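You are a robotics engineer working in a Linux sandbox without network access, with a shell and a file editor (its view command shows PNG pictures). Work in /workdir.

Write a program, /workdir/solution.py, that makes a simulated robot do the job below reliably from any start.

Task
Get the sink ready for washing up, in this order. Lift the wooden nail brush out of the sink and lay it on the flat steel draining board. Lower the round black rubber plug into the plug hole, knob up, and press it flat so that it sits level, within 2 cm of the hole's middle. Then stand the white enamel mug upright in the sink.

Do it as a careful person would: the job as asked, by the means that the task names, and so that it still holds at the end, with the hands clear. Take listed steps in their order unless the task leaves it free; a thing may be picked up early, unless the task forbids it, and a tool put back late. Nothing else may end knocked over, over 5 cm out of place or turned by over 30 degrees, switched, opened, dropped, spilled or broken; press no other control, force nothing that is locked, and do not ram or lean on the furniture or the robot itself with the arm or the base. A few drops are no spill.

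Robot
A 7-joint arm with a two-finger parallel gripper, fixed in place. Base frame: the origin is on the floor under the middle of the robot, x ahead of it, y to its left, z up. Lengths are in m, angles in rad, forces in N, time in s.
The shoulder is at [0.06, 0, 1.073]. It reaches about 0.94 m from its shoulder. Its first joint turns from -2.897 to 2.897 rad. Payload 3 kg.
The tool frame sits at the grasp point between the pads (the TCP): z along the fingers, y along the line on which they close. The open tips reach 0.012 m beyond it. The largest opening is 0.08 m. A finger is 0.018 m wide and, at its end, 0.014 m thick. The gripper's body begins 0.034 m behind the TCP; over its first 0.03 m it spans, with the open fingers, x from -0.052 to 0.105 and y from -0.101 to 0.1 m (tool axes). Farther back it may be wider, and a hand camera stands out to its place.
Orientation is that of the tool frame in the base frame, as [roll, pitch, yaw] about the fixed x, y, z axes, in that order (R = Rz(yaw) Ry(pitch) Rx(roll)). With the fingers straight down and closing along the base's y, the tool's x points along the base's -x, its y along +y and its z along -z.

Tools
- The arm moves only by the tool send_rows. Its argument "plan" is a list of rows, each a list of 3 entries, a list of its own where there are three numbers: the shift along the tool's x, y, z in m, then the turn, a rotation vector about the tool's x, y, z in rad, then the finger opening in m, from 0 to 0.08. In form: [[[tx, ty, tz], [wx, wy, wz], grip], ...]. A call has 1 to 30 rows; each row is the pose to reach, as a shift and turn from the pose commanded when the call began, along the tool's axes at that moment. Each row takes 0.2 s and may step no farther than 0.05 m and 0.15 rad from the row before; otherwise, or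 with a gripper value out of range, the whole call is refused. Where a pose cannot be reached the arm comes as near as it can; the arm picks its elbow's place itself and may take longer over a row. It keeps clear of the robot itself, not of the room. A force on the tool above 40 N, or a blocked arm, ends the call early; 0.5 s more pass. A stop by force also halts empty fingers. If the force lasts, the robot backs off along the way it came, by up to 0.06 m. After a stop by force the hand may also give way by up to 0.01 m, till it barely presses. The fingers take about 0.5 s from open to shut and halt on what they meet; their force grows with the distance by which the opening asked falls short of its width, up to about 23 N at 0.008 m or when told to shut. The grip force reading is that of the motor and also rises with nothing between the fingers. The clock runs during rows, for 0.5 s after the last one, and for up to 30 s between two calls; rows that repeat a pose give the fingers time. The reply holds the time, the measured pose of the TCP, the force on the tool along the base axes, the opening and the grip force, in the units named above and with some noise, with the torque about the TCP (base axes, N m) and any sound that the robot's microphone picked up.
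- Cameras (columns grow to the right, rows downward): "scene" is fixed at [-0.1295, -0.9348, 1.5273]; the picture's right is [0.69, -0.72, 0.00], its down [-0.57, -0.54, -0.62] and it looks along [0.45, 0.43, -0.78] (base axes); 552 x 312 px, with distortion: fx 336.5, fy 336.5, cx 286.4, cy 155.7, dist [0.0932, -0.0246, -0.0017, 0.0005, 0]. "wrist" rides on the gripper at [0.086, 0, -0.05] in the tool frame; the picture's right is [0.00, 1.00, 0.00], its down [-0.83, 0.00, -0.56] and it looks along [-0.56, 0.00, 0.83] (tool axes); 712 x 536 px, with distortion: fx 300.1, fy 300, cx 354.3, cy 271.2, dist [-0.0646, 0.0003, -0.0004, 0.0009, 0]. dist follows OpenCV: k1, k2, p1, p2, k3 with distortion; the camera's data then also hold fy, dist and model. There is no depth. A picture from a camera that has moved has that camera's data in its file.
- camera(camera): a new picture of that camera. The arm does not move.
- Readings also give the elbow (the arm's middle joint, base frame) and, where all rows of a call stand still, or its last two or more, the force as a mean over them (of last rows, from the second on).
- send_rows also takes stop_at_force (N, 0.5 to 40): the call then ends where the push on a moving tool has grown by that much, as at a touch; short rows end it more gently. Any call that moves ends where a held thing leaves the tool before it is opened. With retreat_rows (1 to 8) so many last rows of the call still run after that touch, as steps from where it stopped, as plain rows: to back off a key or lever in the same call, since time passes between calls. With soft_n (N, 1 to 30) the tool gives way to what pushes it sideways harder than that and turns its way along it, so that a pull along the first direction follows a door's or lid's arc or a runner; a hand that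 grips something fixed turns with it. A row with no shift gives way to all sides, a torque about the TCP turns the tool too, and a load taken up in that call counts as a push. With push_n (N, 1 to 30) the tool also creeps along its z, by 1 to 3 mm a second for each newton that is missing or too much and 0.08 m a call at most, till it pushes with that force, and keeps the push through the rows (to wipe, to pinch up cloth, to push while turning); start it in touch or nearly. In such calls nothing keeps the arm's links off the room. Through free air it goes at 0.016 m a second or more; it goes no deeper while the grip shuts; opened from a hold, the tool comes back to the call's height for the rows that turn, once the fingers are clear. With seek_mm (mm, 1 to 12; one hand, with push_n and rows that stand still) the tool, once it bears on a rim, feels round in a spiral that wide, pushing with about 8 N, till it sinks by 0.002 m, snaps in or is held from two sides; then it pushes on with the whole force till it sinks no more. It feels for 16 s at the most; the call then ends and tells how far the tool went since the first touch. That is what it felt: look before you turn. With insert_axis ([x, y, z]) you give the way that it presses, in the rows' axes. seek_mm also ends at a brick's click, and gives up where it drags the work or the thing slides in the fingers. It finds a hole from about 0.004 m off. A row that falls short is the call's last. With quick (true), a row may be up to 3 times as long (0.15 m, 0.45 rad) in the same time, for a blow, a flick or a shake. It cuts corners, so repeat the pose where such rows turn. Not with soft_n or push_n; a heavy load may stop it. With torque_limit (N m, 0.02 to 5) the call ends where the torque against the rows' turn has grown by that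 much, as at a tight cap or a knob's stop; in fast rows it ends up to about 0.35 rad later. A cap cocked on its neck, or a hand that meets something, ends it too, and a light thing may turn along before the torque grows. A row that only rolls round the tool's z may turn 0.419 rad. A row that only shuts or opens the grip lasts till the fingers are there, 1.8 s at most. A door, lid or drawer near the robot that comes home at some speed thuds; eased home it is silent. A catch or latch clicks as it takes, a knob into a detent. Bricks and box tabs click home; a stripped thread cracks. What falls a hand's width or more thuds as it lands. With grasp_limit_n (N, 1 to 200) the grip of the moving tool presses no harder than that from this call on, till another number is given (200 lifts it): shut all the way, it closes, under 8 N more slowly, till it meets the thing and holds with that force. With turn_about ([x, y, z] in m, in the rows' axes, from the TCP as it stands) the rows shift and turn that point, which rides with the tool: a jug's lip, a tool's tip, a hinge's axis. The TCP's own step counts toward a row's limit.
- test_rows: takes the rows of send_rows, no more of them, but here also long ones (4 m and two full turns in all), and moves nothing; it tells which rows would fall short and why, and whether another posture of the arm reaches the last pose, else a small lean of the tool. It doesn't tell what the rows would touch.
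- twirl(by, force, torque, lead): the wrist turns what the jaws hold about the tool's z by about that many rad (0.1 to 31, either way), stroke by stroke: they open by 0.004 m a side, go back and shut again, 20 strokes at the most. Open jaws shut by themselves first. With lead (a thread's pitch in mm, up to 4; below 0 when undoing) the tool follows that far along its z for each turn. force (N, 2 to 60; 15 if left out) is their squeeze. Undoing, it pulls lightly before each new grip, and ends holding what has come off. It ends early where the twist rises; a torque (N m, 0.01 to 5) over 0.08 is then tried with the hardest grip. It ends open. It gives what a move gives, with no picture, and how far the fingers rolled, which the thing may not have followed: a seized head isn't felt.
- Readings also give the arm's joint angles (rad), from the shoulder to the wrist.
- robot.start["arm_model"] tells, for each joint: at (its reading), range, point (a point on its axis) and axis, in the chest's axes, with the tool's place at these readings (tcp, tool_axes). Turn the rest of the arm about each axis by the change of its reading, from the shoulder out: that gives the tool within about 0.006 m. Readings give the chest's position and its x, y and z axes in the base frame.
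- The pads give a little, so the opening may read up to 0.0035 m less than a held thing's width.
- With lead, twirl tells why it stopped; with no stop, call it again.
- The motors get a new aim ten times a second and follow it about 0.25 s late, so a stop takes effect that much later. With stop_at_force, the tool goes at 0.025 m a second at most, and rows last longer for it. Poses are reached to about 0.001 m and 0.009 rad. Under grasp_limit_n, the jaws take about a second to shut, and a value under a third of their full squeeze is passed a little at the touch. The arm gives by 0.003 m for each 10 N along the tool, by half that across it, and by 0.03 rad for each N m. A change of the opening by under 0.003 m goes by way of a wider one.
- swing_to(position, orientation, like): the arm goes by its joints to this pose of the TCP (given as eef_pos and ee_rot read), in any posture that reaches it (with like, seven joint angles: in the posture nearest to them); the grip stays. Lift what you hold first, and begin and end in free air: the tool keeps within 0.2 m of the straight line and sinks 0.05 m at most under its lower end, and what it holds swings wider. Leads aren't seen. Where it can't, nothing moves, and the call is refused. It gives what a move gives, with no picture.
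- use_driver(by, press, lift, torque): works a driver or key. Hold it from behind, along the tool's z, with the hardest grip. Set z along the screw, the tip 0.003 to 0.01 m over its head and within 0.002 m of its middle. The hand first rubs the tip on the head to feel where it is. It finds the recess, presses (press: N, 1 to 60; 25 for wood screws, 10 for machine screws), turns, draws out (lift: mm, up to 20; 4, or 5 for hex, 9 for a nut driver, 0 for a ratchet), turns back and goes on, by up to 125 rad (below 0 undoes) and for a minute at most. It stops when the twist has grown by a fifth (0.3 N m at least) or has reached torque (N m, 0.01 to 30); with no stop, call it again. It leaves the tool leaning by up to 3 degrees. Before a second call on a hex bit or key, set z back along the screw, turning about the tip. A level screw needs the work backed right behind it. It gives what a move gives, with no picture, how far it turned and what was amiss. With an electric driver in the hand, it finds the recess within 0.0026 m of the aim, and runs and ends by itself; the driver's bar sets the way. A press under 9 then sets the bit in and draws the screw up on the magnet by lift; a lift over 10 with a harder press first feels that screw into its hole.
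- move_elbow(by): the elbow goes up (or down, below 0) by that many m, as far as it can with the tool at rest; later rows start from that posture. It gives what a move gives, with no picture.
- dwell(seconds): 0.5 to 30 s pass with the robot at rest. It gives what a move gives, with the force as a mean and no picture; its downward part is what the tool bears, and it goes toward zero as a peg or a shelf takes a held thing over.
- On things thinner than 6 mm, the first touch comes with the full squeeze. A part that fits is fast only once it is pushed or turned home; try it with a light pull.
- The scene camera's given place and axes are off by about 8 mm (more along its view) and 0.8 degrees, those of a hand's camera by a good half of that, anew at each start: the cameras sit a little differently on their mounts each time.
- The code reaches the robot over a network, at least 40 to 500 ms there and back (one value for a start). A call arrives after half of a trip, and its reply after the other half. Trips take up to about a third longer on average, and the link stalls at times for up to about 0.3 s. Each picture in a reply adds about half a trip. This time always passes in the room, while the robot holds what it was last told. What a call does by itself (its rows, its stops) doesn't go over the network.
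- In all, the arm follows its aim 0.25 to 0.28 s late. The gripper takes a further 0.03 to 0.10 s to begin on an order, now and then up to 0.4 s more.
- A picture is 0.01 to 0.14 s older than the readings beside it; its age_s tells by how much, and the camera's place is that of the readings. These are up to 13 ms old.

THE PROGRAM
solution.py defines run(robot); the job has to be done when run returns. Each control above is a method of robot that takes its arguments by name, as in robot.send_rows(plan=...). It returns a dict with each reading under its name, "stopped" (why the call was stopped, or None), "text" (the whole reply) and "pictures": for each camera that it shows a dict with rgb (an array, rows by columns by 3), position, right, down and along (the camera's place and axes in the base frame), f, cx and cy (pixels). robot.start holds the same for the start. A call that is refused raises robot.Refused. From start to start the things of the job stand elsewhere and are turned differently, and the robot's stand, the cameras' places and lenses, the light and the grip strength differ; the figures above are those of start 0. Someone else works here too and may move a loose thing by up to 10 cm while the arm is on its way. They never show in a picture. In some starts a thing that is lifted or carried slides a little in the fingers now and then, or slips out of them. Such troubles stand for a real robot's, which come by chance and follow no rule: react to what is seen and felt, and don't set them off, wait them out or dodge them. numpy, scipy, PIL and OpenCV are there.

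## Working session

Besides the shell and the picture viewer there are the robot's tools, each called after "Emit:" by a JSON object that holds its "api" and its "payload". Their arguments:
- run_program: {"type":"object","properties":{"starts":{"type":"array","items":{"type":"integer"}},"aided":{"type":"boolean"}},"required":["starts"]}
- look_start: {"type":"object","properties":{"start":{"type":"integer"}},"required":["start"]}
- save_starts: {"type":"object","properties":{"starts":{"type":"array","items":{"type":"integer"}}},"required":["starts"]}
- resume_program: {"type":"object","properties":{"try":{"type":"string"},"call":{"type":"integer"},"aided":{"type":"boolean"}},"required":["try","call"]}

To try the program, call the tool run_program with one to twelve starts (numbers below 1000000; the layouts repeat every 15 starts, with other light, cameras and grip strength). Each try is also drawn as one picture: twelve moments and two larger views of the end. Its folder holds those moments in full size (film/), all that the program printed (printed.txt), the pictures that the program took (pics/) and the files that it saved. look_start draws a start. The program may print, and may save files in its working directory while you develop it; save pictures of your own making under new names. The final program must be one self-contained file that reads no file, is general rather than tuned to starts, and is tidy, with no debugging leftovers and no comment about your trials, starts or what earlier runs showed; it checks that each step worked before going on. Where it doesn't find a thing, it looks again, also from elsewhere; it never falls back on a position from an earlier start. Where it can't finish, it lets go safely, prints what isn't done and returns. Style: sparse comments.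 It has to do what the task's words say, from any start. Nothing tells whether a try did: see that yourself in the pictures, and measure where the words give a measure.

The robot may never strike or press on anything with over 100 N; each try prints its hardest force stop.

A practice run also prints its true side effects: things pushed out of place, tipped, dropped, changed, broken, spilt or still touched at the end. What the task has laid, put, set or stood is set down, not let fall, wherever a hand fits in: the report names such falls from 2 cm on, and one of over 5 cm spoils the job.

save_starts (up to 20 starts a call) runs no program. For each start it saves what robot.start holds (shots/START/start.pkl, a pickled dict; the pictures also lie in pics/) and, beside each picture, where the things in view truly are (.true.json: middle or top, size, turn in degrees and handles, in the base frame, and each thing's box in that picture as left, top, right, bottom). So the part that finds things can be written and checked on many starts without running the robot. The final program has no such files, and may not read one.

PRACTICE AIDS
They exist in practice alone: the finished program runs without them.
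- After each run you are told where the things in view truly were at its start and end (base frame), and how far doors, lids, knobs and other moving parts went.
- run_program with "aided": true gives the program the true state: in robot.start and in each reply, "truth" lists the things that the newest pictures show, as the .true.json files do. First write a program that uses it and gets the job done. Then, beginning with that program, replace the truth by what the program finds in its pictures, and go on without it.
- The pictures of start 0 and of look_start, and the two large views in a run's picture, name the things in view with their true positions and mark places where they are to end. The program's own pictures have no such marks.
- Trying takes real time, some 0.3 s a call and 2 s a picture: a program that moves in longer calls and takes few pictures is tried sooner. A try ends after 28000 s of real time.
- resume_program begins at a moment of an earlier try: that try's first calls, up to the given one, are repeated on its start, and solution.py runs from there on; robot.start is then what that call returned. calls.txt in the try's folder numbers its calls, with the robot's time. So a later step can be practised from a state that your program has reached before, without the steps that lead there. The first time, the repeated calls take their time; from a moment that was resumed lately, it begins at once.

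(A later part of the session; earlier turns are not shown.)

```bash
cd /workdir && sed -n 1,600p solution.py
```

```text
"""Ready the sink: brush onto the draining board, plug into the plug hole, mug into the basin.

The sink is found in the pictures first; all further work is in its frame: the origin under the
basin's middle, u towards the draining board, v towards the wall, z up from the room's floor.
A thing's pose is (u, v, z of its foot, yaw). The hand's is (u, v, z, heading, pitch, roll), the
heading being the way its camera faces.
"""
import heapq
import itertools
from contextlib import suppress

import cv2
import numpy as np
from scipy.ndimage import map_coordinates
from scipy.optimize import least_squares
from scipy.spatial.transform import Rotation

PI = np.pi
UP = np.array([0.0, 0.0, 1.0])
RISE = np.array([0.0, 0.0, 1.0, 0.0, 0.0, 0.0])
TOOL_DOWN = np.diag([-1.0, 1.0, -1.0])
OPEN = 0.08

COUNTER_Z, FLOOR_Z = 0.794, 0.640
HOLE = np.array([0.0, -0.012, 0.632])
BOARD = ((0.32, 0.68), (-0.26, 0.17), COUNTER_Z)
BASIN = ((-0.28, 0.28), (-0.19, 0.17), FLOOR_Z)
BOARD_FLAT = ((0.346, 0.656), (-0.232, 0.118))
BASIN_FLAT = ((-0.24, 0.24), (-0.15, 0.14))

# Upright solids: u, v, yaw, half length, half width, corner radius, foot, top.
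FITTINGS = [
    (0.095, 0.124, 1.067, 0.095, 0.012, 0.012, 0.924, 0.978),   # spout
    (0.133, 0.290, 0.0, 0.058, 0.046, 0.0, 0.79, 0.965),        # tap block
    (0.175, 0.215, 0.0, 0.075, 0.040, 0.02, 0.88, 0.99),        # tap and lever
    (0.313, 0.218, 0.0, 0.112, 0.064, 0.01, 0.79, 0.86),        # sponge tray
    (0.545, 0.240, 0.0, 0.125, 0.040, 0.04, 0.79, 1.04),        # bottles
    (-0.21, 0.360, 0.0, 0.200, 0.200, 0.0, 0.985, 2.0),         # window
    (0.000, 0.360, 1.067, 0.190, 0.035, 0.0, 0.985, 2.0),       # its open sash
    (0.150, 0.500, 0.0, 0.900, 0.205, 0.0, 0.0, 2.0),           # wall
    (-0.60, 0.050, 0.0, 0.235, 0.300, 0.0, 0.0, 1.0),           # dish rack
]

# Hue, its spread and least saturation.
WOOD, SPONGE, TEAL = (30, 9, 0.33), (57, 9, 0.25), (168, 12, 0.4)

DISC_HEIGHT, DISC_TOP, DISC_FOOT = 0.0064, 0.0298, 0.0293
KNOB_HEIGHT, KNOB_RADIUS = 0.0252, 0.0095
RIM_HEIGHT, RIM_RADIUS = 0.0785, 0.0432
TIPS_ON_DISC = 0.0205
PAD_CORNER = np.array([0.01, 0.0086, -0.0052])


class Mishap(Exception):
    """A step went wrong and may be tried again."""


class Cramped(Mishap):
    """There is no room for the hand."""


class Stuck(Exception):
    """The job cannot go on."""


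# ---------------------------------------------------------------- geometry

def turn(angle):
    return Rotation.from_euler('z', angle).as_matrix()


def unit(v):
    return v / np.linalg.norm(v, axis=-1, keepdims=True)


def bearing(v):
    return np.arctan2(v[1], v[0])


def spokes(angles):
    return np.stack([np.cos(angles), np.sin(angles), np.zeros_like(angles)], -1)


def circle(n):
    return spokes(np.arange(n) * 2 * PI / n)


def apart(a, b):
    return np.linalg.norm(a[..., :2] - b[..., :2], axis=-1)


def combinations(*values):
    return np.array(list(itertools.product(*values)), float)


def both_ways(*values):
    return (0, *values, *np.negative(values))


def hand_pose(u, v, z, heading=90, pitch=0):
    return np.array([u, v, z, np.radians(heading), np.radians(pitch), 0.0])


def tool_axes(pose):
    return Rotation.from_euler('ZYX', pose[..., 3:]).as_matrix() @ TOOL_DOWN


def over(pose, height):
    """The pose raised by height, and by more where the hand leans towards its camera, to keep the view wide."""
    return pose + (height + 0.08 * np.maximum(-pose[..., 4:5], 0)) * RISE


def outline_distance(du, dv, length, width, corner):
    a, b = np.abs(du) - length + corner, np.abs(dv) - width + corner
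    return np.hypot(np.maximum(a, 0), np.maximum(b, 0)) + np.minimum(np.maximum(a, b), 0) - corner


def area_at(place):
    return BASIN if place[0] < BOARD[0][0] else BOARD


def around(place, reach):
    return (place[0] - reach, place[0] + reach), (place[1] - reach, place[1] + reach), place[2]


def solid_distance(points, solid):
    u, v, yaw, length, width, corner, foot, top = solid
    local = (points - (u, v, 0)) @ turn(yaw)
    side = outline_distance(local[..., 0], local[..., 1], length, width, corner)
    height = np.maximum(foot - local[..., 2], local[..., 2] - top)
    return np.hypot(np.maximum(side, 0), np.maximum(height, 0)) + np.minimum(np.maximum(side, height), 0)


def sink_distance(points):
    """Level faces count 8 mm lower than they are, since their height is known so well."""
    u, v, z = np.moveaxis(points, -1, 0)
    flare = np.interp(z, (FLOOR_Z, FLOOR_Z + 0.03, COUNTER_Z), (0, 0.022, 0.036))
    wall = outline_distance(u, v + 0.01, 0.275 + flare, 0.176 + flare, 0.08 + flare)
    return np.maximum(z - COUNTER_Z + 0.008, np.minimum(-wall, z - FLOOR_Z + 0.008))


def within(points, area, margin=0.0):
    return all(np.all((points[..., i] > area[i][0] + margin) & (points[..., i] < area[i][1] - margin)) for i in (0, 1))


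def hand_balls(opening):
    """The fingers (the first twelve), palm, camera and wrist as balls: x, y, z in the tool's axes, and radius."""
    fingers = [(x, side * (opening / 2 + y), z, 0) for x in (-0.009, 0.009) for side in (-1, 1)
               for y, z in ((0, 0.013), (0.014, 0.013), (0.02, -0.012))]
    palm = [(x, y, z, 0) for half, z in ((0.024, -0.034), (0.033, -0.067), (0.033, -0.1))
            for x in (-half, 0, half) for y in np.linspace(-0.101, 0.101, 9 if x else 2)]
    camera = combinations((0.07, 0.105), (-0.025, 0.025), (-0.034, -0.07), (0,))
    box = combinations((-0.053,), (-0.017, 0.017), (-0.042, -0.075), (0,))
    wrist = [(0, 0, z, 0.054) for z in np.arange(-0.13, -0.28, -0.028)] + [(0, -0.06, -0.13, 0.035)]
    return np.vstack([fingers, palm, camera, box, wrist])


def strides(a, b):
    """The way between two hand poses in m, a turn counted by how far it carries the palm's ends."""
    return np.linalg.norm((b - a) * (1, 1, 1, 0.12, 0.2, 0.2), axis=-1)


# ---------------------------------------------------------------- pictures

def blur(image, sigma):
    return cv2.GaussianBlur(image, (0, 0), sigma)


def disc(radius):
    return cv2.getStructuringElement(cv2.MORPH_ELLIPSE, (2 * radius + 1,) * 2)


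def balanced(rgb):
    """The picture without its colour cast, taking its median colour for grey."""
    smooth = blur(rgb, 1.5)[::3, ::3] + 4
    return rgb / np.median(smooth / smooth.mean(2, keepdims=True), (0, 1))


def hue_match(rgb, hue, spread, saturation, shade=0.12):
    h, s, v = cv2.split(cv2.cvtColor(blur(rgb, 0.8) / 255, cv2.COLOR_RGB2HSV))
    return (np.clip(2 - np.abs(h - hue) / spread, 0, 1) * np.clip((s - saturation) / 0.1, 0, 1)
            * np.clip((v - shade) / (0.8 * shade), 0, 1))


def soft(x, knee):
    """Squash into -1..1; what is not seen counts as nothing."""
    return np.nan_to_num(x / (np.abs(x) + knee))


def average(values, weights):
    return (values * weights).sum(-1) / np.maximum(weights.sum(-1), 1)


def climb(score, pose, steps, halvings=5):
    moves = combinations(*[(0, -s, s) if s else (0,) for s in steps])
    for _ in range(halvings):
        for _ in range(8):
            values = score(pose + moves)
            pose = pose + moves[values.argmax()]
            if values.argmax() == 0:
                break
        moves = moves / 2
    return pose, values.max()


class View:
    """A picture, with its camera's pose in the frame that axes and origin give."""

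    def __init__(self, picture, axes=np.eye(3), origin=np.zeros(3)):
        self.rgb = balanced(np.asarray(picture['rgb'], np.float32))
        self.log = np.log(self.rgb + 8)
        self.grey = blur(self.log.mean(2), 0.7)
        self.blue = blur(self.log[..., 2] - self.log[..., 0], 0.8)
        self.wood = hue_match(self.rgb, *WOOD, shade=0.06)
        self.tufts = np.clip(np.sqrt(blur((self.grey - blur(self.grey, 2)) ** 2, 2)) / 0.04 - 0.7, 0, 1)
        self.focal = np.array([picture['f'], picture.get('fy', picture['f'])])
        self.centre = np.array([picture['cx'], picture['cy']])
        self.dist = np.array(picture.get('dist', np.zeros(5)), float)
        self.given = (axes.T @ (np.array(picture['position']) - origin),
                      axes.T @ np.array([picture[k] for k in ('right', 'down', 'along')]).T)
        self.eye, self.axes = self.given

    def mounted(self, mount):
        """Correct the given pose by a shift and a turn in the camera's axes."""
        eye, axes = self.given
        self.eye, self.axes = eye + axes @ mount[:3], axes @ Rotation.from_rotvec(mount[3:]).as_matrix()
        return self

    def without_hand(self, pose, opening):
        mask, axes = np.zeros(self.grey.shape, np.uint8), tool_axes(pose)
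        for side in (-1, 1):
            finger = [(x, side * (opening / 2 - 0.003 + y), z) for x in (-0.012, 0.013)
                      for y, z in ((0, 0.015), (0.021, 0.015), (0, -0.03), (0.033, -0.03))]
            corners = self.project(pose[:3] + np.array(finger) @ axes.T, limit=9)
            cv2.fillConvexPoly(mask, cv2.convexHull(np.int32(corners)), 1)
        mask[int(self.project(pose[:3] - 0.03 * axes[:, 2])[1]):] = 1
        for image in (self.grey, self.blue, self.wood, self.tufts):
            image[cv2.dilate(mask, disc(8)) > 0] = np.nan
        return self

    def project(self, points, limit=None):
        d = (points - self.eye) @ self.axes
        depth = np.maximum(d[..., 2], 1e-3)
        x, y = d[..., 0] / depth, d[..., 1] / depth
        k1, k2, p1, p2, k3 = self.dist
        r2 = x * x + y * y
        gain = 1 + r2 * (k1 + r2 * (k2 + r2 * k3))
        lens = np.stack([x * gain + 2 * p1 * x * y + p2 * (r2 + 2 * x * x),
                         y * gain + 2 * p2 * x * y + p1 * (r2 + 2 * y * y)], -1)
        valid = r2 < (limit or 1.7 * np.sum((self.centre / self.focal) ** 2))
        return np.where(valid[..., None], lens * self.focal + self.centre, -1e3)

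    def sample(self, image, points):
        pixels = self.project(points)
        return map_coordinates(image, [pixels[..., 1], pixels[..., 0]], order=1, cval=np.nan)

    def step(self, image, points, outward):
        return self.sample(image, points + outward) - self.sample(image, points - outward)

    def passes(self, points, centres):
        """How near the lines of sight to the points pass by the centres."""
        return np.linalg.norm(np.cross(centres - self.eye, unit(points - self.eye)), axis=-1)

    def from_above(self, image, middle, half, cell):
        """The image drawn on a level square round middle, and which of its cells are seen."""
        line = np.arange(-round(half / cell), round(half / cell) + 1) * cell
        pixels = self.project(np.stack(np.meshgrid(line, line, 0.0), -1)[:, :, 0] + middle).astype(np.float32)
        drawn = cv2.remap(image, pixels, None, cv2.INTER_LINEAR)
        seen = np.all((pixels > 1) & (pixels < np.array(image.shape[1::-1]) - 2), -1)
        return np.nan_to_num(drawn), seen & np.isfinite(np.atleast_3d(drawn)[..., 0])


# ---------------------------------------------------------------- finding the sink

def sink_edges():
    """Points on the counter's outline and the basin's rim, with the angles of their normals."""
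    rows = [(u, -0.272, PI / 2) for u in np.arange(-0.35, 0.7, 0.03)]
    rows += [(u, v, 0) for u in (-0.36, 0.69) for v in np.arange(-0.25, 0.2, 0.03)]
    rows += [(u, -0.222, PI / 2) for u in np.arange(-0.2, 0.21, 0.03)]
    rows += [(u, 0.205, PI / 2) for u in np.arange(-0.2, 0.15, 0.03)]
    rows += [(u, v, 0) for u in (-0.315, 0.312) for v in np.arange(-0.11, 0.13, 0.015)]
    for u, v, first in ((0.2, -0.11, -PI / 2), (-0.2, -0.11, PI), (-0.2, 0.09, PI / 2)):
        rows += [(u + 0.113 * np.cos(a), v + 0.113 * np.sin(a), a) for a in first + np.linspace(0.15, 1.42, 10)]
    return np.array(rows)


def match_sink(views):
    """Yaw and origin of a sink that faces the robot, and how far that match leads all others."""
    half, cell = 1.6, 0.005
    marks = [(WOOD, (0.0, 0.0, 0.67)), (WOOD, (0.133, 0.25, 0.87)),
             (SPONGE, (0.32, 0.215, 0.84)), (TEAL, (0.46, 0.23, 0.92))]
    grain, colours = 0, [0] * len(marks)
    for view in views:
        image, seen = view.from_above(blur(view.log, 0.7), UP * COUNTER_Z, half, cell)
        slope = cv2.Sobel(image, -1, 1, 0) + 1j * cv2.Sobel(image, -1, 0, 1)
        way = (slope ** 2).mean(2) / (blur((abs(slope) ** 2).mean(2), 2.5) + 0.1) * cv2.erode(np.uint8(seen), disc(2))
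        grain = grain + blur(way.real, 1.5) + 1j * blur(way.imag, 1.5)
        for i, (hue, place) in enumerate(marks):
            match, seen = view.from_above(hue_match(view.rgb, *hue), UP * place[2], half, cell)
            match = blur(match * seen, 2)
            colours[i] += blur(cv2.dilate(np.clip(2 * match - 3 * blur(match, 16), 0, 1), disc(3)), 2)

    yaws = np.radians(np.arange(-180, 180, 1.5))
    offsets = combinations(np.arange(-0.75, 0.4, 0.015), np.arange(0.35, 1.0, 0.015))

    def read(layer, yaw, points):
        to_cells = turn(yaw)[:2, :2].T / cell
        own, shift = [np.rint(np.dot(p, to_cells)).astype(int) @ (1, len(layer)) for p in (points, offsets)]
        return layer.take(layer.size // 2 + np.add.outer(shift, own), mode='clip')

    edges = sink_edges()
    scores = np.array([(read(grain, yaw, edges[:, :2]) @ np.exp(-2j * (edges[:, 2] + yaw))).real / len(edges)
                       + 0.15 * sum(read(layer, yaw, place[:2]) for layer, (_, place) in zip(colours, marks))
                       for yaw in yaws])
    k, i = np.unravel_index(scores.argmax(), scores.shape)
    others = (np.cos(yaws - yaws[k]) < np.cos(0.15))[:, None] | (apart(offsets, offsets[i]) > 0.1)
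    return yaws[k], turn(yaws[k]) @ np.r_[offsets[i], 0], scores[k, i] - scores[others].max()


def front_skew(view):
    """The angle by which the lines along the counter's front differ from the u axis."""
    def sharpness(angle):
        band = combinations(np.arange(-0.32, -0.18, 0.001), np.arange(-0.2, 0.62, 0.004), (COUNTER_Z,))[:, [1, 0, 2]]
        across = soft(view.step(view.grey, band @ turn(angle).T, (0, 0.001, 0)), 0.15)
        return np.sum(across.reshape(140, -1).mean(1) ** 2)

    return max(np.radians(np.arange(-6, 6.1, 0.2)), key=sharpness)


def find_strainer(view, guess, reach):
    """The middle of the twelve slots in the plug hole, and how clearly they show."""
    cell, radius = 0.0005, 0.026
    patch, seen = view.from_above(view.grey, guess, reach + radius, cell)
    seen = np.float32(seen)
    detail = (patch - blur(patch * seen, 6) / np.maximum(blur(seen, 6), 1e-3)) * seen
    detail /= np.sqrt(blur(detail ** 2, 6) + 0.02 ** 2)
    n = round(radius / cell)
    v, u = np.mgrid[-n:n + 1, -n:n + 1] * cell
    weight = np.clip((np.hypot(u, v) - 0.009) / 0.003, 0, 1) * np.clip((0.025 - np.hypot(u, v)) / 0.003, 0, 1)
    slots = np.float32(-weight * np.cos(12 * np.arctan2(v, u)) / weight.sum())
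    match = cv2.matchTemplate(detail, slots, cv2.TM_CCORR)
    i, j = np.add(np.unravel_index(match[1:-1, 1:-1].argmax(), match[2:, 2:].shape), 1)
    shift = [(a - c) / min(2 * (a - 2 * b + c), -1e-9) for a, b, c in (match[i, j - 1:j + 2], match[i - 1:i + 2, j])]
    return guess + cell * np.r_[np.clip(shift, -1, 1) + (j, i) - len(match) // 2, 0], match[i, j]


def find_pad(view, pose, opening, side):
    """The corner of a finger's black pad, the pixel at which it shows, and how clearly."""
    axes, steps = tool_axes(pose), np.linspace(0.002, 0.014, 8)[:, None]
    corner = pose[:3] + axes @ ((PAD_CORNER + (0, opening / 2, 0)) * (1, side, 1))
    edges = corner + np.stack([steps * axes[:, 2], -steps * axes[:, 0]])
    outward = np.stack([side * axes[:, 1], -axes[:, 2]])[:, None]

    def score(shifts, width):
        shifted = edges + (shifts @ view.axes.T)[:, None, None]
        contrast = soft(view.step(view.grey, shifted, width * outward), 0.7).mean(-1)
        return contrast.min(-1) + contrast.mean(-1)

    shifts = combinations(*[np.arange(-0.018, 0.018, 0.001)] * 2, (0,))
    shift, clarity = climb(lambda s: score(s, 0.0005), shifts[score(shifts, 0.0015).argmax()], (0.0005, 0.0005, 0))
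    return corner, view.project(corner + view.axes @ shift), clarity


def calibrate(pads, strainers, guess):
    """The hole's place and the hand camera's mount that best explain all sightings of the pads and the strainer."""
    def errors(q):
        hole, mount = guess + np.r_[q[:2], 0], q[2:]
        misses = [(view.mounted(mount).project(corner) - pixel) * 0.7 for view, corner, pixel in pads]
        misses += [(view.mounted(mount).project(hole) - pixel) * clarity / 0.2 for view, pixel, clarity in strainers]
        return np.concatenate(misses + [q / (0.1, 0.1, 0.004, 0.004, 0.007, 0.007, 0.007, 0.007)])

    fit = least_squares(errors, np.zeros(8), x_scale=0.001).x
    fit = least_squares(errors, fit, loss='soft_l1', f_scale=2, x_scale=0.001).x
    return guess + np.r_[fit[:2], 0], fit[2:]


# ---------------------------------------------------------------- finding the things

class Thing:
    """A loose thing. score() rates poses by the contrast across its edges, looking width to each side."""
    cell, yaws, hover = 0.004, (0.0,), 0.045

    def __init__(self, area):
        self.pose, self.area, self.ghosts = None, area, []

    def find(self, view, area):
        poses = combinations(np.arange(*area[0], self.cell), np.arange(*area[1], self.cell), area[2:], (0.0,))
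        middles = poses[:, :3] + 0.02 * UP
        in_sight = sink_distance(np.linspace(middles, view.eye, 12)).min(0) > 0
        poses = poses[self.likely(view, middles) & in_sight & (unit(view.eye - middles)[:, 2] > 0.5)]
        if not len(poses):
            return None, 0.0
        poses = (poses[:, None] + np.outer(self.yaws, (0, 0, 0, 1))).reshape(-1, 4)
        values, found = self.rating(view, poses, 0.75 * self.cell), []
        steps = (0.002, 0.002, 0, 0.1 if len(self.yaws) > 1 else 0)
        for _ in range(4):
            pose = poses[values.argmax()]
            values[apart(poses, pose) < 0.02] = -9
            width = np.clip(1.3 * np.linalg.norm(pose[:3] - view.eye) / view.focal[0], 0.0006, 0.0019)
            found.append(climb(lambda p: self.rating(view, p, width), pose, steps))
        return max(found, key=lambda f: f[1])

    def rating(self, view, poses, width):
        """The score, lowered at ghosts: places where a close look has shown nothing."""
        return self.score(view, poses, width) * 0.8 ** sum(apart(poses, ghost) < 0.03 for ghost in self.ghosts)

    def likely(self, view, points):
        return np.isfinite(view.sample(view.grey, points))

    def seen(self, view, pose):
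        self.pose = pose

    def carried(self, place, turned):
        self.pose, self.area, self.ghosts = np.r_[place, self.pose[3] + turned], area_at(place), []

    def handles(self):
        return []

    def solids(self):
        return [] if self.pose is None else self.body() + self.handles()

    def surface(self):
        """Points round its foot and its top."""
        ring, square = circle(12), np.clip(2 * circle(12), -1, 1)
        return np.vstack([(ring if corner >= width else square) * (length, width, 0) @ turn(yaw).T + (u, v, z)
                          for u, v, yaw, length, width, corner, foot, top in self.solids() for z in (foot, top)])


class Brush(Thing):
    name, sure, opening, widths = 'brush', 0.55, 0.074, (0.028, 0.041)
    cell, yaws = 0.008, np.arange(0, PI, PI / 10)
    # Its wooden block with the bristles down, up or sideways: foot, top, half width, and the height to grip at.
    blocks = [(0.019, 0.031, 0.017, 0.023), (0.003, 0.014, 0.016, 0.017), (0.003, 0.033, 0.008, 0.02)]
    block = blocks[0]

    def body(self):
        u, v, z, yaw = self.pose
        return [(u, v, yaw, 0.048, 0.018, 0.005, z, z + 0.034)]

    def grasps(self):
        """Hand poses across its width, and what each costs."""
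        flip, skew, pitch, roll, shift, rise = combinations(
            (-PI, 0, PI, 2 * PI), both_ways(0.3, 0.6), both_ways(0.17, 0.33, 0.48), both_ways(0.17, 0.3),
            both_ways(0.015), (0, 0.004, 0.008)).T
        places = self.pose[:3] + np.outer(shift, spokes(self.pose[3])) + np.outer(self.block[3] + rise, UP)
        costs = 2 * abs(skew) + 1.2 * abs(pitch) + 2.5 * abs(roll) + 20 * abs(shift) + 30 * rise
        return np.c_[places, self.pose[3] + flip + skew, pitch, roll], costs

    def behind(self):
        """The way across it that leads away from the basin's middle line."""
        u, v, _, yaw = self.pose
        across = spokes(yaw + PI / 2)
        return across * np.copysign(1, across @ (u - np.clip(u, -0.12, 0.12), v + 0.02, 0))

    def hooks(self):
        """Hand poses with the shut fingers just over its far edge, and what each costs."""
        heading, pitch, shift, reach = combinations(
            np.radians(np.arange(-60, 290, 10)), both_ways(0.2, 0.4, 0.58), both_ways(0.025), (0.01, 0.017, 0.024)).T
        places = self.pose[:3] + np.outer(shift, spokes(self.pose[3])) + np.outer(reach, self.behind()) + 0.054 * UP
        return np.c_[places, heading, pitch, 0 * pitch], abs(pitch) + 5 * abs(shift) - 60 * reach

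    def likely(self, view, points):
        return (view.sample(view.wood, points[:, None] + 0.014 * circle(8) - 0.01 * UP) > 0.3).any(-1)

    def seen(self, view, pose):
        self.pose = pose
        self.block = max(self.blocks, key=lambda block: self.block_score(view, pose[None], 0.0015, block))

    def score(self, view, poses, width):
        return np.max([self.block_score(view, poses, width, block) for block in self.blocks], 0)

    def block_score(self, view, poses, width, block):
        foot, top, half, _ = block
        outline = np.r_[combinations(np.linspace(-0.036, 0.036, 7), (-1, 1), (0,)),
                        combinations((-0.0465, 0.0465), np.linspace(-0.5, 0.5, 4), (0,))]
        normals = np.sign(outline) * (np.abs(outline) > (0.04, 0.9, 0))
        axes = Rotation.from_rotvec(poses[:, 3:] * UP).as_matrix().swapaxes(1, 2)
        rim, back = [poses[:, None, :3] + outline * scale @ axes for scale in ((1, half, 0), (0.7, 0.3 * half, 0))]
        out = normals @ axes
        near = ((view.eye - rim) * out).sum(-1) > 0

        def falls(image, height):
            return sum(np.nan_to_num(-view.step(image, rim + height * UP, w * out)) for w in (width, 0.006))

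        edges = falls(view.wood, np.where(near, foot, top)[..., None])
        if block is self.blocks[1]:
            on_wood = np.clip(average(edges, near) - 0.3, 0, 1)[:, None]
            edges = np.maximum(edges, on_wood * falls(view.tufts, 0.028) * ~near)
            face = on_wood * view.sample(view.tufts, back + 0.03 * UP)
        else:
            face = view.sample(view.wood, back + (top + 0.002) * UP)
        return (0.35 * edges + 0.3 * np.nan_to_num(face)).mean(-1)


class Plug(Thing):
    name, sure, opening, widths = 'plug', 0.55, 0.032, (0.0155, 0.022)

    def body(self):
        u, v, z, _ = self.pose
        return [(u, v, 0, 0.031, 0.031, 0.031, z, z + 0.007), (u, v, 0, 0.01, 0.01, 0.01, z, z + 0.027)]

    def grasps(self):
        """Hand poses on its knob, and what each costs."""
        heading, pitch = combinations(np.radians(np.arange(-45, 270, 15)), both_ways(0.17, 0.33)).T
        places = np.tile(self.pose[:3] + TIPS_ON_DISC * UP, (len(heading), 1))
        return np.c_[places, heading, pitch, 0 * pitch], 4 * abs(pitch)

    def find(self, view, area):
        pose, score = super().find(view, area)
        if area is BASIN and pose is not None and apart(pose, HOLE) < 0.03:
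            return super().find(view, around(HOLE + 0.004 * UP, 0.035))
        return pose, score

    def score(self, view, poses, width):
        foot, out = poses[:, None, :3], circle(48 if width < 0.002 else 16)
        top, knob = foot + DISC_HEIGHT * UP + DISC_TOP * out, foot + KNOB_HEIGHT * UP
        facing, clear = (unit(view.eye - top) * out).sum(-1), view.passes(top, knob) > 0.013
        upper = soft(view.step(view.grey, top, width * out), 0.15)
        outline = np.where(facing > 0, soft(view.step(view.grey, foot + DISC_TOP * out, width * out), 0.15), upper)
        edges = average(np.maximum(outline, -0.5 * outline) - 0.6 * upper * (facing * DISC_HEIGHT > 1.5 * width), clear)

        rubber = top - 0.007 * out
        shade, bare = view.sample(view.grey, rubber), clear & (view.passes(rubber, knob) > 0.014)
        level = average(np.nan_to_num(shade, nan=5), bare)[:, None]
        blotchy = average(np.nan_to_num(np.abs(shade - level), nan=0.2), bare)

        crown = soft(-view.step(view.grey, knob + KNOB_RADIUS * out, width * out), 0.4).mean(-1)
        gleam = np.maximum(*[view.sample(view.grey, knob + r * out) for r in (0.005, 0.0082)])
        lone = soft(gleam - np.maximum(view.sample(view.grey, knob + (0.012 + width) * out), level), 0.4)
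        lone = np.sort(lone)[:, :len(out) * 3 // 4].mean(-1)
        return 0.7 * edges + 0.4 * crown + 0.6 * lone - 2 * np.minimum(blotchy, 0.4)

    def find_held(self, view, guess):
        """Fit a level disc to the arc that stands out before the fingers."""
        out = spokes(bearing(view.eye - guess) + np.linspace(-1.3, 1.3, 50))

        def score(feet, width):
            top = feet[:, None] + DISC_HEIGHT * UP + DISC_TOP * out
            side = np.clip((unit(view.eye - top) * out).sum(-1) * DISC_HEIGHT / width / 2 - 0.5, 0, 1)
            outline = soft(view.step(view.grey, feet[:, None] + DISC_FOOT * out, width * out), 0.5)
            return (outline - side * soft(view.step(view.grey, top, width * out), 0.5)).mean(-1)

        foot, _ = climb(lambda p: score(p, 0.0012), guess, (0.002, 0.002, 0), 2)
        return climb(lambda p: score(p, 0.0005), foot, (0.0005, 0.0005, 0), 4)


class Mug(Thing):
    name, sure, opening, widths = 'mug', 0.26, 0.034, (0.0012, 0.009)
    hover = 0.055

    def body(self):
        u, v, z, _ = self.pose
        return [(u, v, 0, 0.044, 0.044, 0.044, z, z + 0.08)]

    def grasps(self):
        """Hand poses that pinch the rim, cheapest where there is surely no handle."""
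        side, flip, pitch, rise = combinations(
            range(0, 72, 3), PI * np.arange(-2.5, 2), both_ways(0.17, 0.33, 0.48), (0, 0.004, 0.008)).T
        votes = np.max([np.roll(self.votes, k) for k in range(-5, 6)], 0)
        doubt = (votes - votes.min()) / (np.ptp(votes) + 1e-6)
        angle = side * 2 * PI / 72
        places = self.pose[:3] + 0.04 * spokes(angle) + np.outer(0.063 + rise, UP)
        return np.c_[places, angle + flip, pitch, 0 * pitch], doubt[side.astype(int)] + 2 * abs(pitch) + 40 * rise

    def handles(self):
        """A solid for each place where the handle may be."""
        u, v, z, _ = self.pose
        maybe = (self.votes > self.votes.max() - 0.25).reshape(-1, 4).any(1)
        return [(u + du, v + dv, 0, 0.018, 0.018, 0.018, z + 0.02, z + 0.072)
                for du, dv, _ in 0.058 * circle(72).reshape(-1, 4, 3).mean(1)[maybe]]

    def likely(self, view, points):
        return np.isfinite(view.sample(view.grey, points[:, None] + 0.06 * UP + RIM_RADIUS * circle(8))).sum(-1) > 3

    def score(self, view, poses, width):
        out = circle(40 if width < 0.002 else 20)
        rim = poses[:, None, :3] + RIM_HEIGHT * UP + RIM_RADIUS * out
        band = np.mean([view.sample(view.blue, rim + k * width * out) for k in (-0.7, 0, 0.7)], 0)
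        inner, outer = rim - (0.004 + width) * out, rim + (0.004 + width) * out
        bluer = band - np.maximum(view.sample(view.blue, inner), view.sample(view.blue, outer))
        darker = view.sample(view.grey, inner) - view.sample(view.grey, rim)
        return (soft(bluer, 0.15) + 0.5 * soft(darker, 0.4)).mean(-1)

    def seen(self, view, pose):
        """Directions in which a bow as white as the wall shows gain votes for the handle; bare ones lose."""
        if self.pose is None or apart(pose, self.pose) > 0.01:
            self.votes = 0
        out = circle(72)[:, None]
        bow = np.array([(0.052, 0.066), (0.058, 0.067), (0.064, 0.065), (0.069, 0.06), (0.071, 0.053), (0.07, 0.046)])
        points = pose[:3] + bow[:, :1] * out + bow[:, 1:] * UP
        white = np.nanpercentile(view.sample(view.grey, pose[:3] + 0.07 * UP + 0.036 * circle(24)), 70)
        votes = soft(view.sample(view.grey, points) - white + 0.45, 0.2)
        axis = pose[:3] + np.linspace(0.01, RIM_HEIGHT, 8)[:, None] * UP
        rays = (points - view.eye)[..., None, :]
        crossings = view.eye + rays * (axis[:, 2:] - view.eye[2]) / rays[..., 2:]
        beside_body = apart(crossings, axis).min(-1) > 0.046
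        self.votes = self.votes + (votes * beside_body).mean(-1)
        self.pose = pose

    def carried(self, place, turned):
```

```bash
cd /workdir && sed -n 600,1200p solution.py
```

```text
    def carried(self, place, turned):
        super().carried(place, 0)
        self.votes = np.roll(self.votes, round(turned / (2 * PI) * 72))


# ---------------------------------------------------------------- moving

class Arm:
    """Moves the hand clear of the sink, its fittings and the loose things."""

    def __init__(self, robot, things):
        self.robot, self.things, self.reply = robot, things, robot.start
        self.axes, self.origin = np.eye(3), np.zeros(3)
        self.command = OPEN
        self.held, self.offset, self.taken, self.load = None, None, None, np.zeros((0, 4))
        self.shunned = []

    @property
    def shoulder(self):
        start = self.robot.start
        return self.axes.T @ (np.add(start['chest position'], start['arm_model']['point'][1]) - self.origin)

    @property
    def pose(self):
        place = self.axes.T @ (np.array(self.reply['eef_pos']) - self.origin)
        axes = self.axes.T @ Rotation.from_euler('xyz', self.reply['ee_rot']).as_matrix()
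        heading, pitch, roll = Rotation.from_matrix(axes @ TOOL_DOWN).as_euler('ZYX')
        easiest = self.easiest_heading(place)
        return np.r_[place, easiest + (heading - easiest + PI) % (2 * PI) - PI, pitch, roll]

    def easiest_heading(self, places):
        """The heading at which the last joint is in the middle of its range."""
        return bearing((places - self.shoulder).T) - np.mean(self.robot.start['arm_model']['range'][6])

    def forearm_end(self, poses):
        """The middle of the wrist's bend and the forearm's plate beside it, in the tool's axes."""
        poses = np.vstack([self.pose, poses])
        outward = np.einsum('ni,nij->nj', poses[:, :3] - self.shoulder, tool_axes(poses))
        twist = np.arctan2(outward[:, 1], -outward[:, 0]) + 0.15 * poses[:, 3]
        twist = self.reply['joint angles'][6] + twist[1:] - twist[0]
        points = np.array([(0.088, 0, -0.207), (0.068, 0.08, -0.207), (0.108, 0.08, -0.207)])
        return points @ Rotation.from_rotvec(np.outer(twist, UP)).as_matrix()

    def clearance(self, poses, opening=None, target=None):
        """The least gap at each pose, the reach that is left included. The fingers may touch the target's body."""
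        balls = np.vstack([hand_balls(self.reply['opening'] if opening is None else opening), self.load])
        local = np.concatenate([np.tile(balls[:, :3], (len(poses), 1, 1)), self.forearm_end(poses)], 1)
        points = poses[:, None, :3] + local @ tool_axes(poses).swapaxes(1, 2)
        gaps = sink_distance(points)
        low, high = points.min((0, 1)), points.max((0, 1))
        for solid in FITTINGS + [s for thing in self.things if thing is not self.held for s in thing.solids()]:
            if solid_distance((low + high) / 2, solid) < np.linalg.norm(high - low) / 2 + 0.08:
                first = 12 if target and solid in target.body() else 0
                gaps[:, first:] = np.minimum(gaps[:, first:], solid_distance(points[:, first:], solid))
        reach = 0.712 - np.linalg.norm(points[:, -3] - self.shoulder, axis=1)
        return np.minimum((gaps - np.r_[balls[:, 3], [0.065] * 3]).min(1), reach)

    def choose(self, poses, costs, hover, opening=None, target=None):
        """The cheapest pose with room for the hand at it and above it, else the roomiest."""
        usable = np.abs(poses[:, 3] - self.easiest_heading(poses[:, :3])) < np.radians(140)
        costs = costs + 0.1 * np.abs(poses[:, 3] - PI / 2) + 0.05 * np.abs(poses[:, 3] - self.pose[3])
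        costs = costs + 0.6 * sum(strides(poses * (1 - RISE), pose * (1 - RISE)) < 0.03 for pose in self.shunned)
        poses = poses[usable][np.argsort(costs[usable])]
        best, best_gap = None, 0.002
        for batch in np.array_split(poses, len(poses) // 100 + 1) if len(poses) else []:
            gaps = np.min([self.clearance(batch + k * RISE, opening, target) for k in (0.004, hover / 2)]
                          + [self.clearance(over(batch, hover))], 0)
            if gaps.max() > 0.0115:
                return batch[np.argmax(gaps > 0.0115)]
            if gaps.max() > best_gap + 0.001:
                best, best_gap = batch[gaps.argmax()], gaps.max()
        if best is None:
            raise Cramped('there is no room for the hand')
        return best

    def route(self, goal, margin):
        """A* over a few waypoints that the two ends suggest; None if there is no way."""
        ends = np.array([self.pose, goal])
        end_gaps = self.clearance(ends)

        def roomy(poses):
            allowed = (end_gaps + 0.1 * strides(ends, poses[:, None])).min(1)
            return self.clearance(poses) > np.minimum(allowed, margin) - 0.002

        spots = [tuple(end[:2]) for end in ends] + [(end[0], v) for end in ends for v in (-0.06, -0.12)]
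        if ends[:, 2].min() < COUNTER_Z:
            spots += [(-0.02, -0.06), (0.14, -0.07)]
        heights = [z for z in (*ends[:, 2], 0.74, 0.86, 0.92, 0.98, 1.05) if z > ends[:, 2].min() - 0.01]
        turns = [tuple(end[3:]) for end in ends] + [(PI / 2, 0, 0)]
        nodes = np.array([(*spot, z, *angles) for spot in spots for z in heights for angles in turns])
        nodes = nodes[np.unique(np.round(nodes / (0.02, 0.02, 0.02, 0.2, 0.1, 0.1)), axis=0, return_index=True)[1]]
        nodes = np.vstack([ends, nodes[roomy(nodes)]])
        left = strides(nodes, goal) + 0.06 * (np.arange(len(nodes)) != 1)
        queue, done = [(0.0, 0.0, [0])], set()
        while queue:
            _, cost, path = heapq.heappop(queue)
            if path[-1] in done:
                continue
            if len(path) > 1:
                a, b = nodes[path[-2:]]
                if not roomy(np.linspace(a, b, int(strides(a, b) / 0.015) + 2)).all():
                    continue
            if path[-1] == 1:
                return nodes[path[1:]]
            done.add(path[-1])
            further = cost + strides(nodes, nodes[path[-1]]) + 0.06
            for k in set(range(len(nodes))) - done:
                heapq.heappush(queue, (further[k] + 1.3 * left[k], further[k], path + [k]))
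        return None

    def send(self, rows, **options):
        """Returns whether a touch that was asked for ended the rows."""
        try:
            self.reply = self.robot.send_rows(plan=rows, **options)
        except self.robot.Refused as refusal:
            raise Mishap(f'a move was refused: {refusal}')
        stopped = self.reply['stopped'] or ''
        if self.held and ('left the tool' in stopped or self.reply['opening'] < self.held.widths[0]):
            lost = self.held
            self.let_go()
            lost.pose = None
            raise Mishap(f'the {lost.name} slipped out of the fingers')
        if stopped and 'as was asked' not in stopped and 'left the tool' not in stopped:
            self.shunned.append(self.pose)
            raise Mishap(stopped)
        return 'as was asked' in stopped

    def glide(self, goal, pace=0.028, guard=None):
        """Go straight, pace m a row; with guard, stop at that force and return True."""
        start = self.pose
        count = int(max(np.linalg.norm(goal[:3] - start[:3]) / pace, np.linalg.norm(goal[3:] - start[3:]) / 0.085)) + 1
        if count > 28:
            return self.glide((start + goal) / 2, pace, guard) or self.glide(goal, pace, guard)
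        share = np.arange(1, count + 1) / count
        if guard is None:
            share -= 0.38 * np.sin(2 * PI * share) / (2 * PI)
        poses, axes = start + np.outer(np.r_[share, 1], goal - start), tool_axes(start)
        shifts = (poses[:, :3] - start[:3]) @ axes
        turns = Rotation.from_matrix(axes.T @ tool_axes(poses)).as_rotvec()
        rows = [[*row, self.command] for row in zip(shifts.tolist(), turns.tolist())]
        touched = self.send(rows) if guard is None else self.send(rows, stop_at_force=guard)
        if guard is None and strides(self.pose, goal) > 0.015:
            self.shunned.append(goal)
            raise Mishap('the arm fell short of its aim')
        return touched

    def move(self, goal):
        if strides(self.pose, goal) < 0.003:
            return
        if self.clearance(goal[None])[0] < 0:
            raise Cramped('there is no room for the hand')
        path = self.route(goal, 0.025)
        if path is None:
            path = self.route(goal, 0.008)
        if path is None:
            raise Mishap('there is no clear way for the hand')
        for pose in path:
            self.glide(pose)

    def settle(self, goal):
        for _ in range(4):
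            if strides(self.pose, goal) > 0.0005:
                self.glide(goal)

    def lift(self, height):
        self.glide(self.pose + height * RISE, pace=0.012)

    def touch_down(self, expected, force=3.5, pace=0.0015):
        """Lower till the hand bears on something; returns how far above the expected pose that is."""
        for _ in range(5):
            before = self.pose[2]
            touched = self.glide(expected - 0.008 * RISE, pace, force)
            above = self.pose[2] - expected[2]
            if not touched or above < 0.002 or before - self.pose[2] < 0.001:
                break
        return above

    def grip(self, opening):
        self.command = opening
        self.send([[[0, 0, 0], [0, 0, 0], opening]] * 2)

    def hold(self, thing):
        """From now on the thing rides with the hand."""
        pose = self.pose
        points = (thing.surface() - pose[:3]) @ tool_axes(pose)
        self.held, self.load = thing, np.c_[points, np.zeros(len(points))]
        self.offset, self.taken = (thing.pose[:3] - pose[:3]) @ turn(pose[3]), pose

    def held_place(self):
        return self.pose[:3] + turn(self.pose[3]) @ self.offset

    def holding_at(self, place, heading):
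        """The hand pose that brings the held thing to the place."""
        return np.r_[place - turn(heading) @ self.offset, heading, self.taken[4], 0.0]

    def let_go(self):
        thing = self.held
        thing.carried(self.held_place(), self.pose[3] - self.taken[3])
        self.held, self.load = None, np.zeros((0, 4))
        self.grip(thing.opening)


# ---------------------------------------------------------------- the job

SURVEY = hand_pose(0.2, -0.18, 1.08)
LOOKOUTS = {
    BOARD: [hand_pose(0.5, -0.15, 1.05), hand_pose(0.42, -0.06, 1.0, 30), hand_pose(0.56, -0.12, 1.0, 150),
            hand_pose(0.48, -0.02, 1.0), hand_pose(0.56, -0.2, 0.96), hand_pose(0.4, -0.2, 0.96)],
    BASIN: [hand_pose(0.0, -0.11, 0.9), hand_pose(0.16, -0.12, 0.87), hand_pose(-0.14, -0.12, 0.87),
            hand_pose(-0.03, -0.06, 0.79, 180), hand_pose(0.1, -0.06, 0.79, 10), hand_pose(-0.1, -0.04, 0.79, 70)],
}
BESIDE_HOLE = np.array([0.09, -0.055, FLOOR_Z])


class Job:
    def __init__(self, robot):
        self.robot = robot
        self.brush, self.plug, self.mug = Brush(BASIN), Plug(BOARD), Mug(BOARD)
        self.arm = Arm(robot, [self.brush, self.plug, self.mug])
        self.pads, self.strainers, self.mount = [], [], np.zeros(6)
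        self.steps = {'the brush is not laid on the draining board': self.lay_brush,
                      'the plug is not pressed into the plug hole': self.fit_plug,
                      'the mug is not standing in the sink': self.stand_mug}
        self.undone = list(self.steps)

    def picture(self, camera='wrist'):
        return self.robot.camera(camera=camera)['pictures'][camera]

    def view(self, picture):
        return View(picture, self.arm.axes, self.arm.origin).mounted(self.mount)

    def look(self, picture=None):
        return self.view(picture or self.picture()).without_hand(self.arm.pose, self.arm.reply['opening'])

    def sight_pads(self, picture):
        """Where the open fingers show tells how the camera sits on its mount."""
        arm = self.arm
        for side in (-1, 1):
            corner, pixel, clarity = find_pad(self.view(picture), arm.pose, arm.reply['opening'], side)
            if clarity > 0.7:
                self.pads.append((View(picture), arm.origin + arm.axes @ corner, pixel))
        self.mount = calibrate(self.pads, self.strainers, arm.origin + arm.axes @ HOLE)[1]

    def sight_hole(self, picture, reach=0.02):
        """Each sight of the strainer refines the sink's place and the camera's mount."""
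        arm, view = self.arm, self.look(picture)
        place, clarity = find_strainer(view, HOLE, reach)
        if clarity < 0.22:
            return False
        self.strainers.append((View(picture), view.project(place), clarity))
        hole, self.mount = calibrate(self.pads, self.strainers, arm.origin + arm.axes @ place)
        arm.origin = hole - arm.axes @ HOLE
        return True

    def spot(self, thing, view, area=None, lenient=False):
        area = area or thing.area
        pose, score = thing.find(view, area)
        if pose is None:
            return False
        expected = thing.pose is not None and apart(pose, thing.pose) < 0.01
        if score < thing.sure * (0.75 if expected or lenient else 1):
            return False
        thing.area = area
        thing.seen(view, pose)
        return True

    def search(self, thing):
        """Look for it where it last was and in the other part of the sink, from more and more sides."""
        areas = sorted(LOOKOUTS, key=lambda area: area is not thing.area)
        self.arm.grip(OPEN)
        for k, lookout in enumerate(itertools.chain(*zip(*[LOOKOUTS[area] for area in areas]))):
            with suppress(Mishap):
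                self.arm.move(lookout)
                view = self.look()
                if self.spot(thing, view, max(areas, key=lambda area: thing.find(view, area)[1]), lenient=k > 1):
                    return
        raise Stuck(f'the {thing.name} is nowhere to be seen')

    def notice(self, view, area, but):
        """Whether any other thing in the area shows in a new place."""
        moved = False
        for thing in self.arm.things:
            if thing is not but and thing.area is area and thing.pose is not None:
                pose, score = thing.find(view, area)
                if score > thing.sure and apart(pose, thing.pose) > 0.02:
                    thing.seen(view, pose)
                    moved = True
        return moved

    def find_sink(self):
        arm, start = self.arm, self.arm.pose
        views = [View(picture) for picture in self.robot.start['pictures'].values()]
        for swing in (0.7, -0.7, 1.4, None):
            yaw, origin, lead = match_sink(views)
            if lead > 0.12:
                break
            if swing is None:
                raise Stuck('the sink is nowhere to be seen')
            arm.glide(np.r_[start[:3], arm.easiest_heading(start[:3]) + swing, 0, 0])
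            views += [View(self.picture()), View(self.picture('scene'))]
        arm.axes, arm.origin = turn(yaw), origin

    def survey(self):
        arm = self.arm
        arm.move(SURVEY)
        picture = self.picture()
        self.sight_pads(picture)
        arm.axes = arm.axes @ turn(front_skew(self.look(picture)))
        for lookout in (hand_pose(0.0, -0.16, 1.0), hand_pose(0.05, -0.14, 0.95, 120), None):
            if self.sight_hole(picture, reach=0.08):
                break
            if lookout is None:
                raise Stuck('the plug hole is nowhere to be seen')
            arm.move(lookout)
            picture = self.picture()

        views = [self.look(picture)]
        arm.move(LOOKOUTS[BOARD][0])
        views.append(self.look())
        for thing in (self.plug, self.mug):
            if not any([self.spot(thing, view) for view in views]):
                self.search(thing)

        for pose in (LOOKOUTS[BASIN][0], hand_pose(-0.02, -0.07, 0.78, 20), hand_pose(0.0, -0.07, 0.78, 170)):
            arm.move(pose)
            picture = self.picture()
            self.sight_hole(picture)
            self.spot(self.brush, self.look(picture))

    def approach(self, thing, options, opening):
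        """Hover over it till a close look bears out where it is; returns the pose to go down to."""
        arm = self.arm
        if thing.pose is None:
            self.search(thing)
        arm.grip(OPEN)
        for slack in np.arange(0.008, 0.02, 0.002):
            believed = thing.pose
            pose = arm.choose(*options(), thing.hover, opening, thing)
            arm.move(over(pose, thing.hover))
            view = self.look()
            if not self.spot(thing, view):
                thing.ghosts.append(believed)
                arm.shunned.append(pose)
                self.search(thing)
            elif apart(thing.pose, believed) < slack and abs(np.sin(thing.pose[3] - believed[3])) < 0.15:
                if not self.notice(view, thing.area, thing):
                    pose = arm.choose(*options(), thing.hover, opening, thing)
                    arm.grip(opening)
                    arm.move(pose + thing.hover * RISE)
                    return pose
        raise Mishap(f'the {thing.name} does not stay in one place')

    def pick(self, thing):
        arm = self.arm
        grasp = self.approach(thing, thing.grasps, thing.opening)
        if thing is self.plug:
            arm.settle(grasp + 0.025 * RISE)
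            blocked = abs(arm.touch_down(grasp)) > 0.007
            arm.settle(arm.pose + 0.0015 * RISE)
        else:
            blocked = arm.glide(grasp, 0.004, guard=4) and arm.glide(grasp, 0.002, guard=4)
        if blocked:
            arm.shunned.append(grasp)
            raise Mishap(f'the fingers met something on the way down to the {thing.name}')
        arm.grip(0.0)
        if not thing.widths[0] < arm.reply['opening'] < thing.widths[1]:
            raise Mishap(f'the fingers missed the {thing.name}')

        if thing is not self.mug:
            across = spokes(arm.pose[3] + PI / 2)
            thing.pose = np.r_[thing.pose[:3] - across * ((thing.pose[:3] - arm.pose[:3]) @ across), arm.pose[3]]
        arm.hold(thing)
        arm.lift(0.035)

    def free_spot(self, area):
        """A hand pose that stands the held thing on the flat of the area, well away from the rest."""
        arm = self.arm
        flat, favourite = (BOARD_FLAT, (0.42, -0.04)) if area is BOARD else (BASIN_FLAT, (0.14, -0.04))
        others = [s for thing in arm.things if thing is not arm.held for s in thing.solids()]
        others.append((*HOLE[:2], 0, 0.045, 0.045, 0.045, HOLE[2], FLOOR_Z + 0.03))
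        poses, costs = [], []
        for u, v, heading in combinations(*[np.arange(*span, 0.02) for span in flat], np.arange(-1, 6) * PI / 4):
            pose = arm.holding_at((u, v, area[2]), heading)
            points = pose[:3] + arm.load[:, :3] @ tool_axes(pose).T
            if within(points, flat, 0.015):
                gap = min(solid_distance(points, solid).min() for solid in others)
                if gap > 0.02:
                    poses.append(pose)
                    costs.append(8 * max(0.07 - gap, 0) + 2 * np.hypot(u - favourite[0], v - favourite[1]))
        return arm.choose(np.reshape(poses, (-1, 6)), np.array(costs), 0.06)

    def put_down(self, pose):
        arm, thing = self.arm, self.arm.held
        arm.move(pose + 0.04 * RISE)
        above = arm.touch_down(pose, pace=0.002)
        if above > 0.002:
            above = arm.touch_down(pose, force=7)
        if above > 0.018:
            arm.shunned.append(pose)
            arm.lift(0.03)
            raise Mishap(f'something is in the way under the {thing.name}')
        arm.let_go()
        thing.pose[2] = thing.area[2]
        arm.lift(thing.hover)
        arm.grip(OPEN)
        if not self.spot(thing, self.look()):
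            self.search(thing)

    def put_into(self, area):
        for _ in range(4):
            pose = self.free_spot(area)
            self.arm.move(pose + 0.04 * RISE)
            if area is BASIN or not self.notice(self.look(), area, self.arm.held):
                return self.put_down(pose)
        raise Mishap('no spot stays free')

    def rake_brush(self):
        """Feel a way behind it with the finger tips and draw it away from the basin's wall."""
        arm, brush = self.arm, self.brush

        def hooks():
            poses, costs = brush.hooks()
            free = arm.clearance(poses - np.r_[0.08 * brush.behind() + 0.02 * UP, 0, 0, 0], 0.0, brush) > 0.005
            return poses[free], costs[free]

        hook = self.approach(brush, hooks, 0.0)
        behind = np.r_[brush.behind(), 0, 0, 0]
        arm.glide(hook, 0.004, guard=4)
        for way, length in ((behind, 0.018), (-RISE, 0.02)):
            if arm.glide(arm.pose + length * way, 0.0015, guard=3):
                arm.settle(arm.pose - 0.002 * way)
        arm.glide(arm.pose - 0.1 * behind, 0.004, guard=8)
        brush.pose = None
        arm.lift(brush.hover)

    def lay_brush(self):
        for _ in range(4):
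            with suppress(Cramped):
                self.pick(self.brush)
                break
            if self.brush.area is BASIN:
                self.rake_brush()
        else:
            raise Mishap('there is no room to take the brush')
        self.put_into(BOARD)
        if not self.brush_is_laid():
            raise Mishap('the brush did not stay on the draining board')

    def brush_is_laid(self):
        return within(self.brush.pose, BOARD_FLAT, 0.01)

    def bring_plug(self):
        """End beside the hole with the plug level in the fingers; if it has shifted, stand it down and take it anew."""
        arm, plug = self.arm, self.plug
        for last in (False, False, True):
            try:
                self.pick(plug)
            except Cramped:
                if self.mug.pose is None or apart(plug.pose, self.mug.pose) > 0.15:
                    raise
                self.pick(self.mug)
                self.put_into(BOARD)
                self.pick(plug)
            arm.move(arm.holding_at(BESIDE_HOLE + 0.04 * UP, PI / 2))
            picture = self.picture()
            self.sight_hole(picture)
            foot, fit = plug.find_held(self.view(picture), arm.held_place())
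            if abs(arm.pose[4]) < 0.05 and (last or fit > 0.72 and apart(foot, arm.held_place()) < 0.0018):
                if apart(foot, arm.held_place()) < 0.003:
                    arm.offset = (foot - arm.pose[:3]) @ turn(arm.pose[3])
                return
            self.put_into(BASIN)
        raise Mishap('the plug cannot be held level')

    def fit_plug(self):
        arm = self.arm
        self.bring_plug()
        arm.move(np.r_[arm.holding_at(HOLE + 0.07 * UP, PI / 2)[:4], 0, 0])
        self.sight_hole(self.picture())
        for shift in 0.0015 * np.r_[[(0, 0, 0)], circle(4)]:
            seat = np.r_[arm.holding_at(HOLE + shift, PI / 2)[:4], 0, 0]
            arm.settle(seat + 0.016 * RISE)
            if arm.touch_down(seat, force=3, pace=0.001) < 0.005:
                break
        arm.let_go()

        pressed = np.r_[arm.pose[:2], HOLE[2] + TIPS_ON_DISC, arm.pose[3:]]
        proud = arm.touch_down(pressed, force=14, pace=0.001)
        arm.lift(0.06)
        arm.grip(OPEN)
        view = self.look()
        if abs(proud) > 0.002 or not self.plug_is_seated(view):
            if not self.spot(self.plug, view):
                self.plug.pose = None
            raise Mishap('the plug does not sit flat in the hole')

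    def plug_is_seated(self, view):
        pose, score = self.plug.find(view, around(HOLE, 0.02))
        return pose is not None and score > 0.35 and apart(pose, HOLE) < 0.006

    def stand_mug(self):
        self.pick(self.mug)
        self.put_into(BASIN)
        if self.mug.area is not BASIN:
            raise Mishap('the mug is not in the sink')

    def shows(self, area, test):
        """Whether the test holds from any of the area's lookouts."""
        for lookout in LOOKOUTS[area]:
            with suppress(Mishap):
                self.arm.move(lookout)
                if test(self.look()):
                    return True
        return False

    def inspect(self):
        """Look at all three again and note what does not hold."""
        mug = self.shows(BASIN, lambda view: self.spot(self.mug, view, BASIN))
        plug = self.shows(BASIN, self.plug_is_seated)
        brush = self.shows(BOARD, lambda view: self.spot(self.brush, view, BOARD)) and self.brush_is_laid()
        self.undone = [lack for lack, holds in zip(self.steps, (brush, plug, mug)) if not holds]

    def recover(self):
        """Leave the hand empty and a little above where it was."""
        arm = self.arm
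        if arm.held:
            self.put_into(area_at(arm.held_place()))
        else:
            arm.grip(max(arm.command, min(arm.reply['opening'] + 0.025, OPEN)))
            if arm.clearance(arm.pose[None] + 0.05 * RISE)[0] > min(arm.clearance(arm.pose[None])[0], 0.005):
                arm.lift(0.05)

    def attempt(self, step):
        for _ in range(6):
            try:
                return step()
            except Mishap as mishap:
                print(f'Trying again: {mishap}.')
            try:
                self.recover()
            except Mishap as mishap:
                if self.arm.held:
                    raise Stuck(mishap)
        raise Stuck('it went wrong too often')

    def work(self):
        self.attempt(self.find_sink)
        self.attempt(self.survey)
        for _ in range(3):
            while self.undone:
                self.attempt(self.steps[self.undone[0]])
                self.undone.pop(0)
            self.inspect()
            if not self.undone:
                return
        raise Stuck('things do not stay where they are put')

    def withdraw(self):
        """Set down what is still held, if need be straight below the hand, and move clear."""
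        arm = self.arm
        if arm.held:
            with suppress(Mishap, Stuck):
                self.recover()
        if arm.held:
            with suppress(Mishap):
                arm.touch_down(arm.pose - (arm.held_place()[2] - FLOOR_Z) * RISE, pace=0.004)
        with suppress(Mishap):
            if arm.held:
                arm.let_go()
            if arm.origin.any():
                arm.move(LOOKOUTS[BOARD][0])


def run(robot):
    job = Job(robot)
    try:
        job.work()
    except Exception as trouble:
        print(f'Giving up: {trouble}.')
    job.withdraw()
    print(f'Not done: {"; ".join(job.undone)}.' if job.undone else 'The sink is ready.')
```

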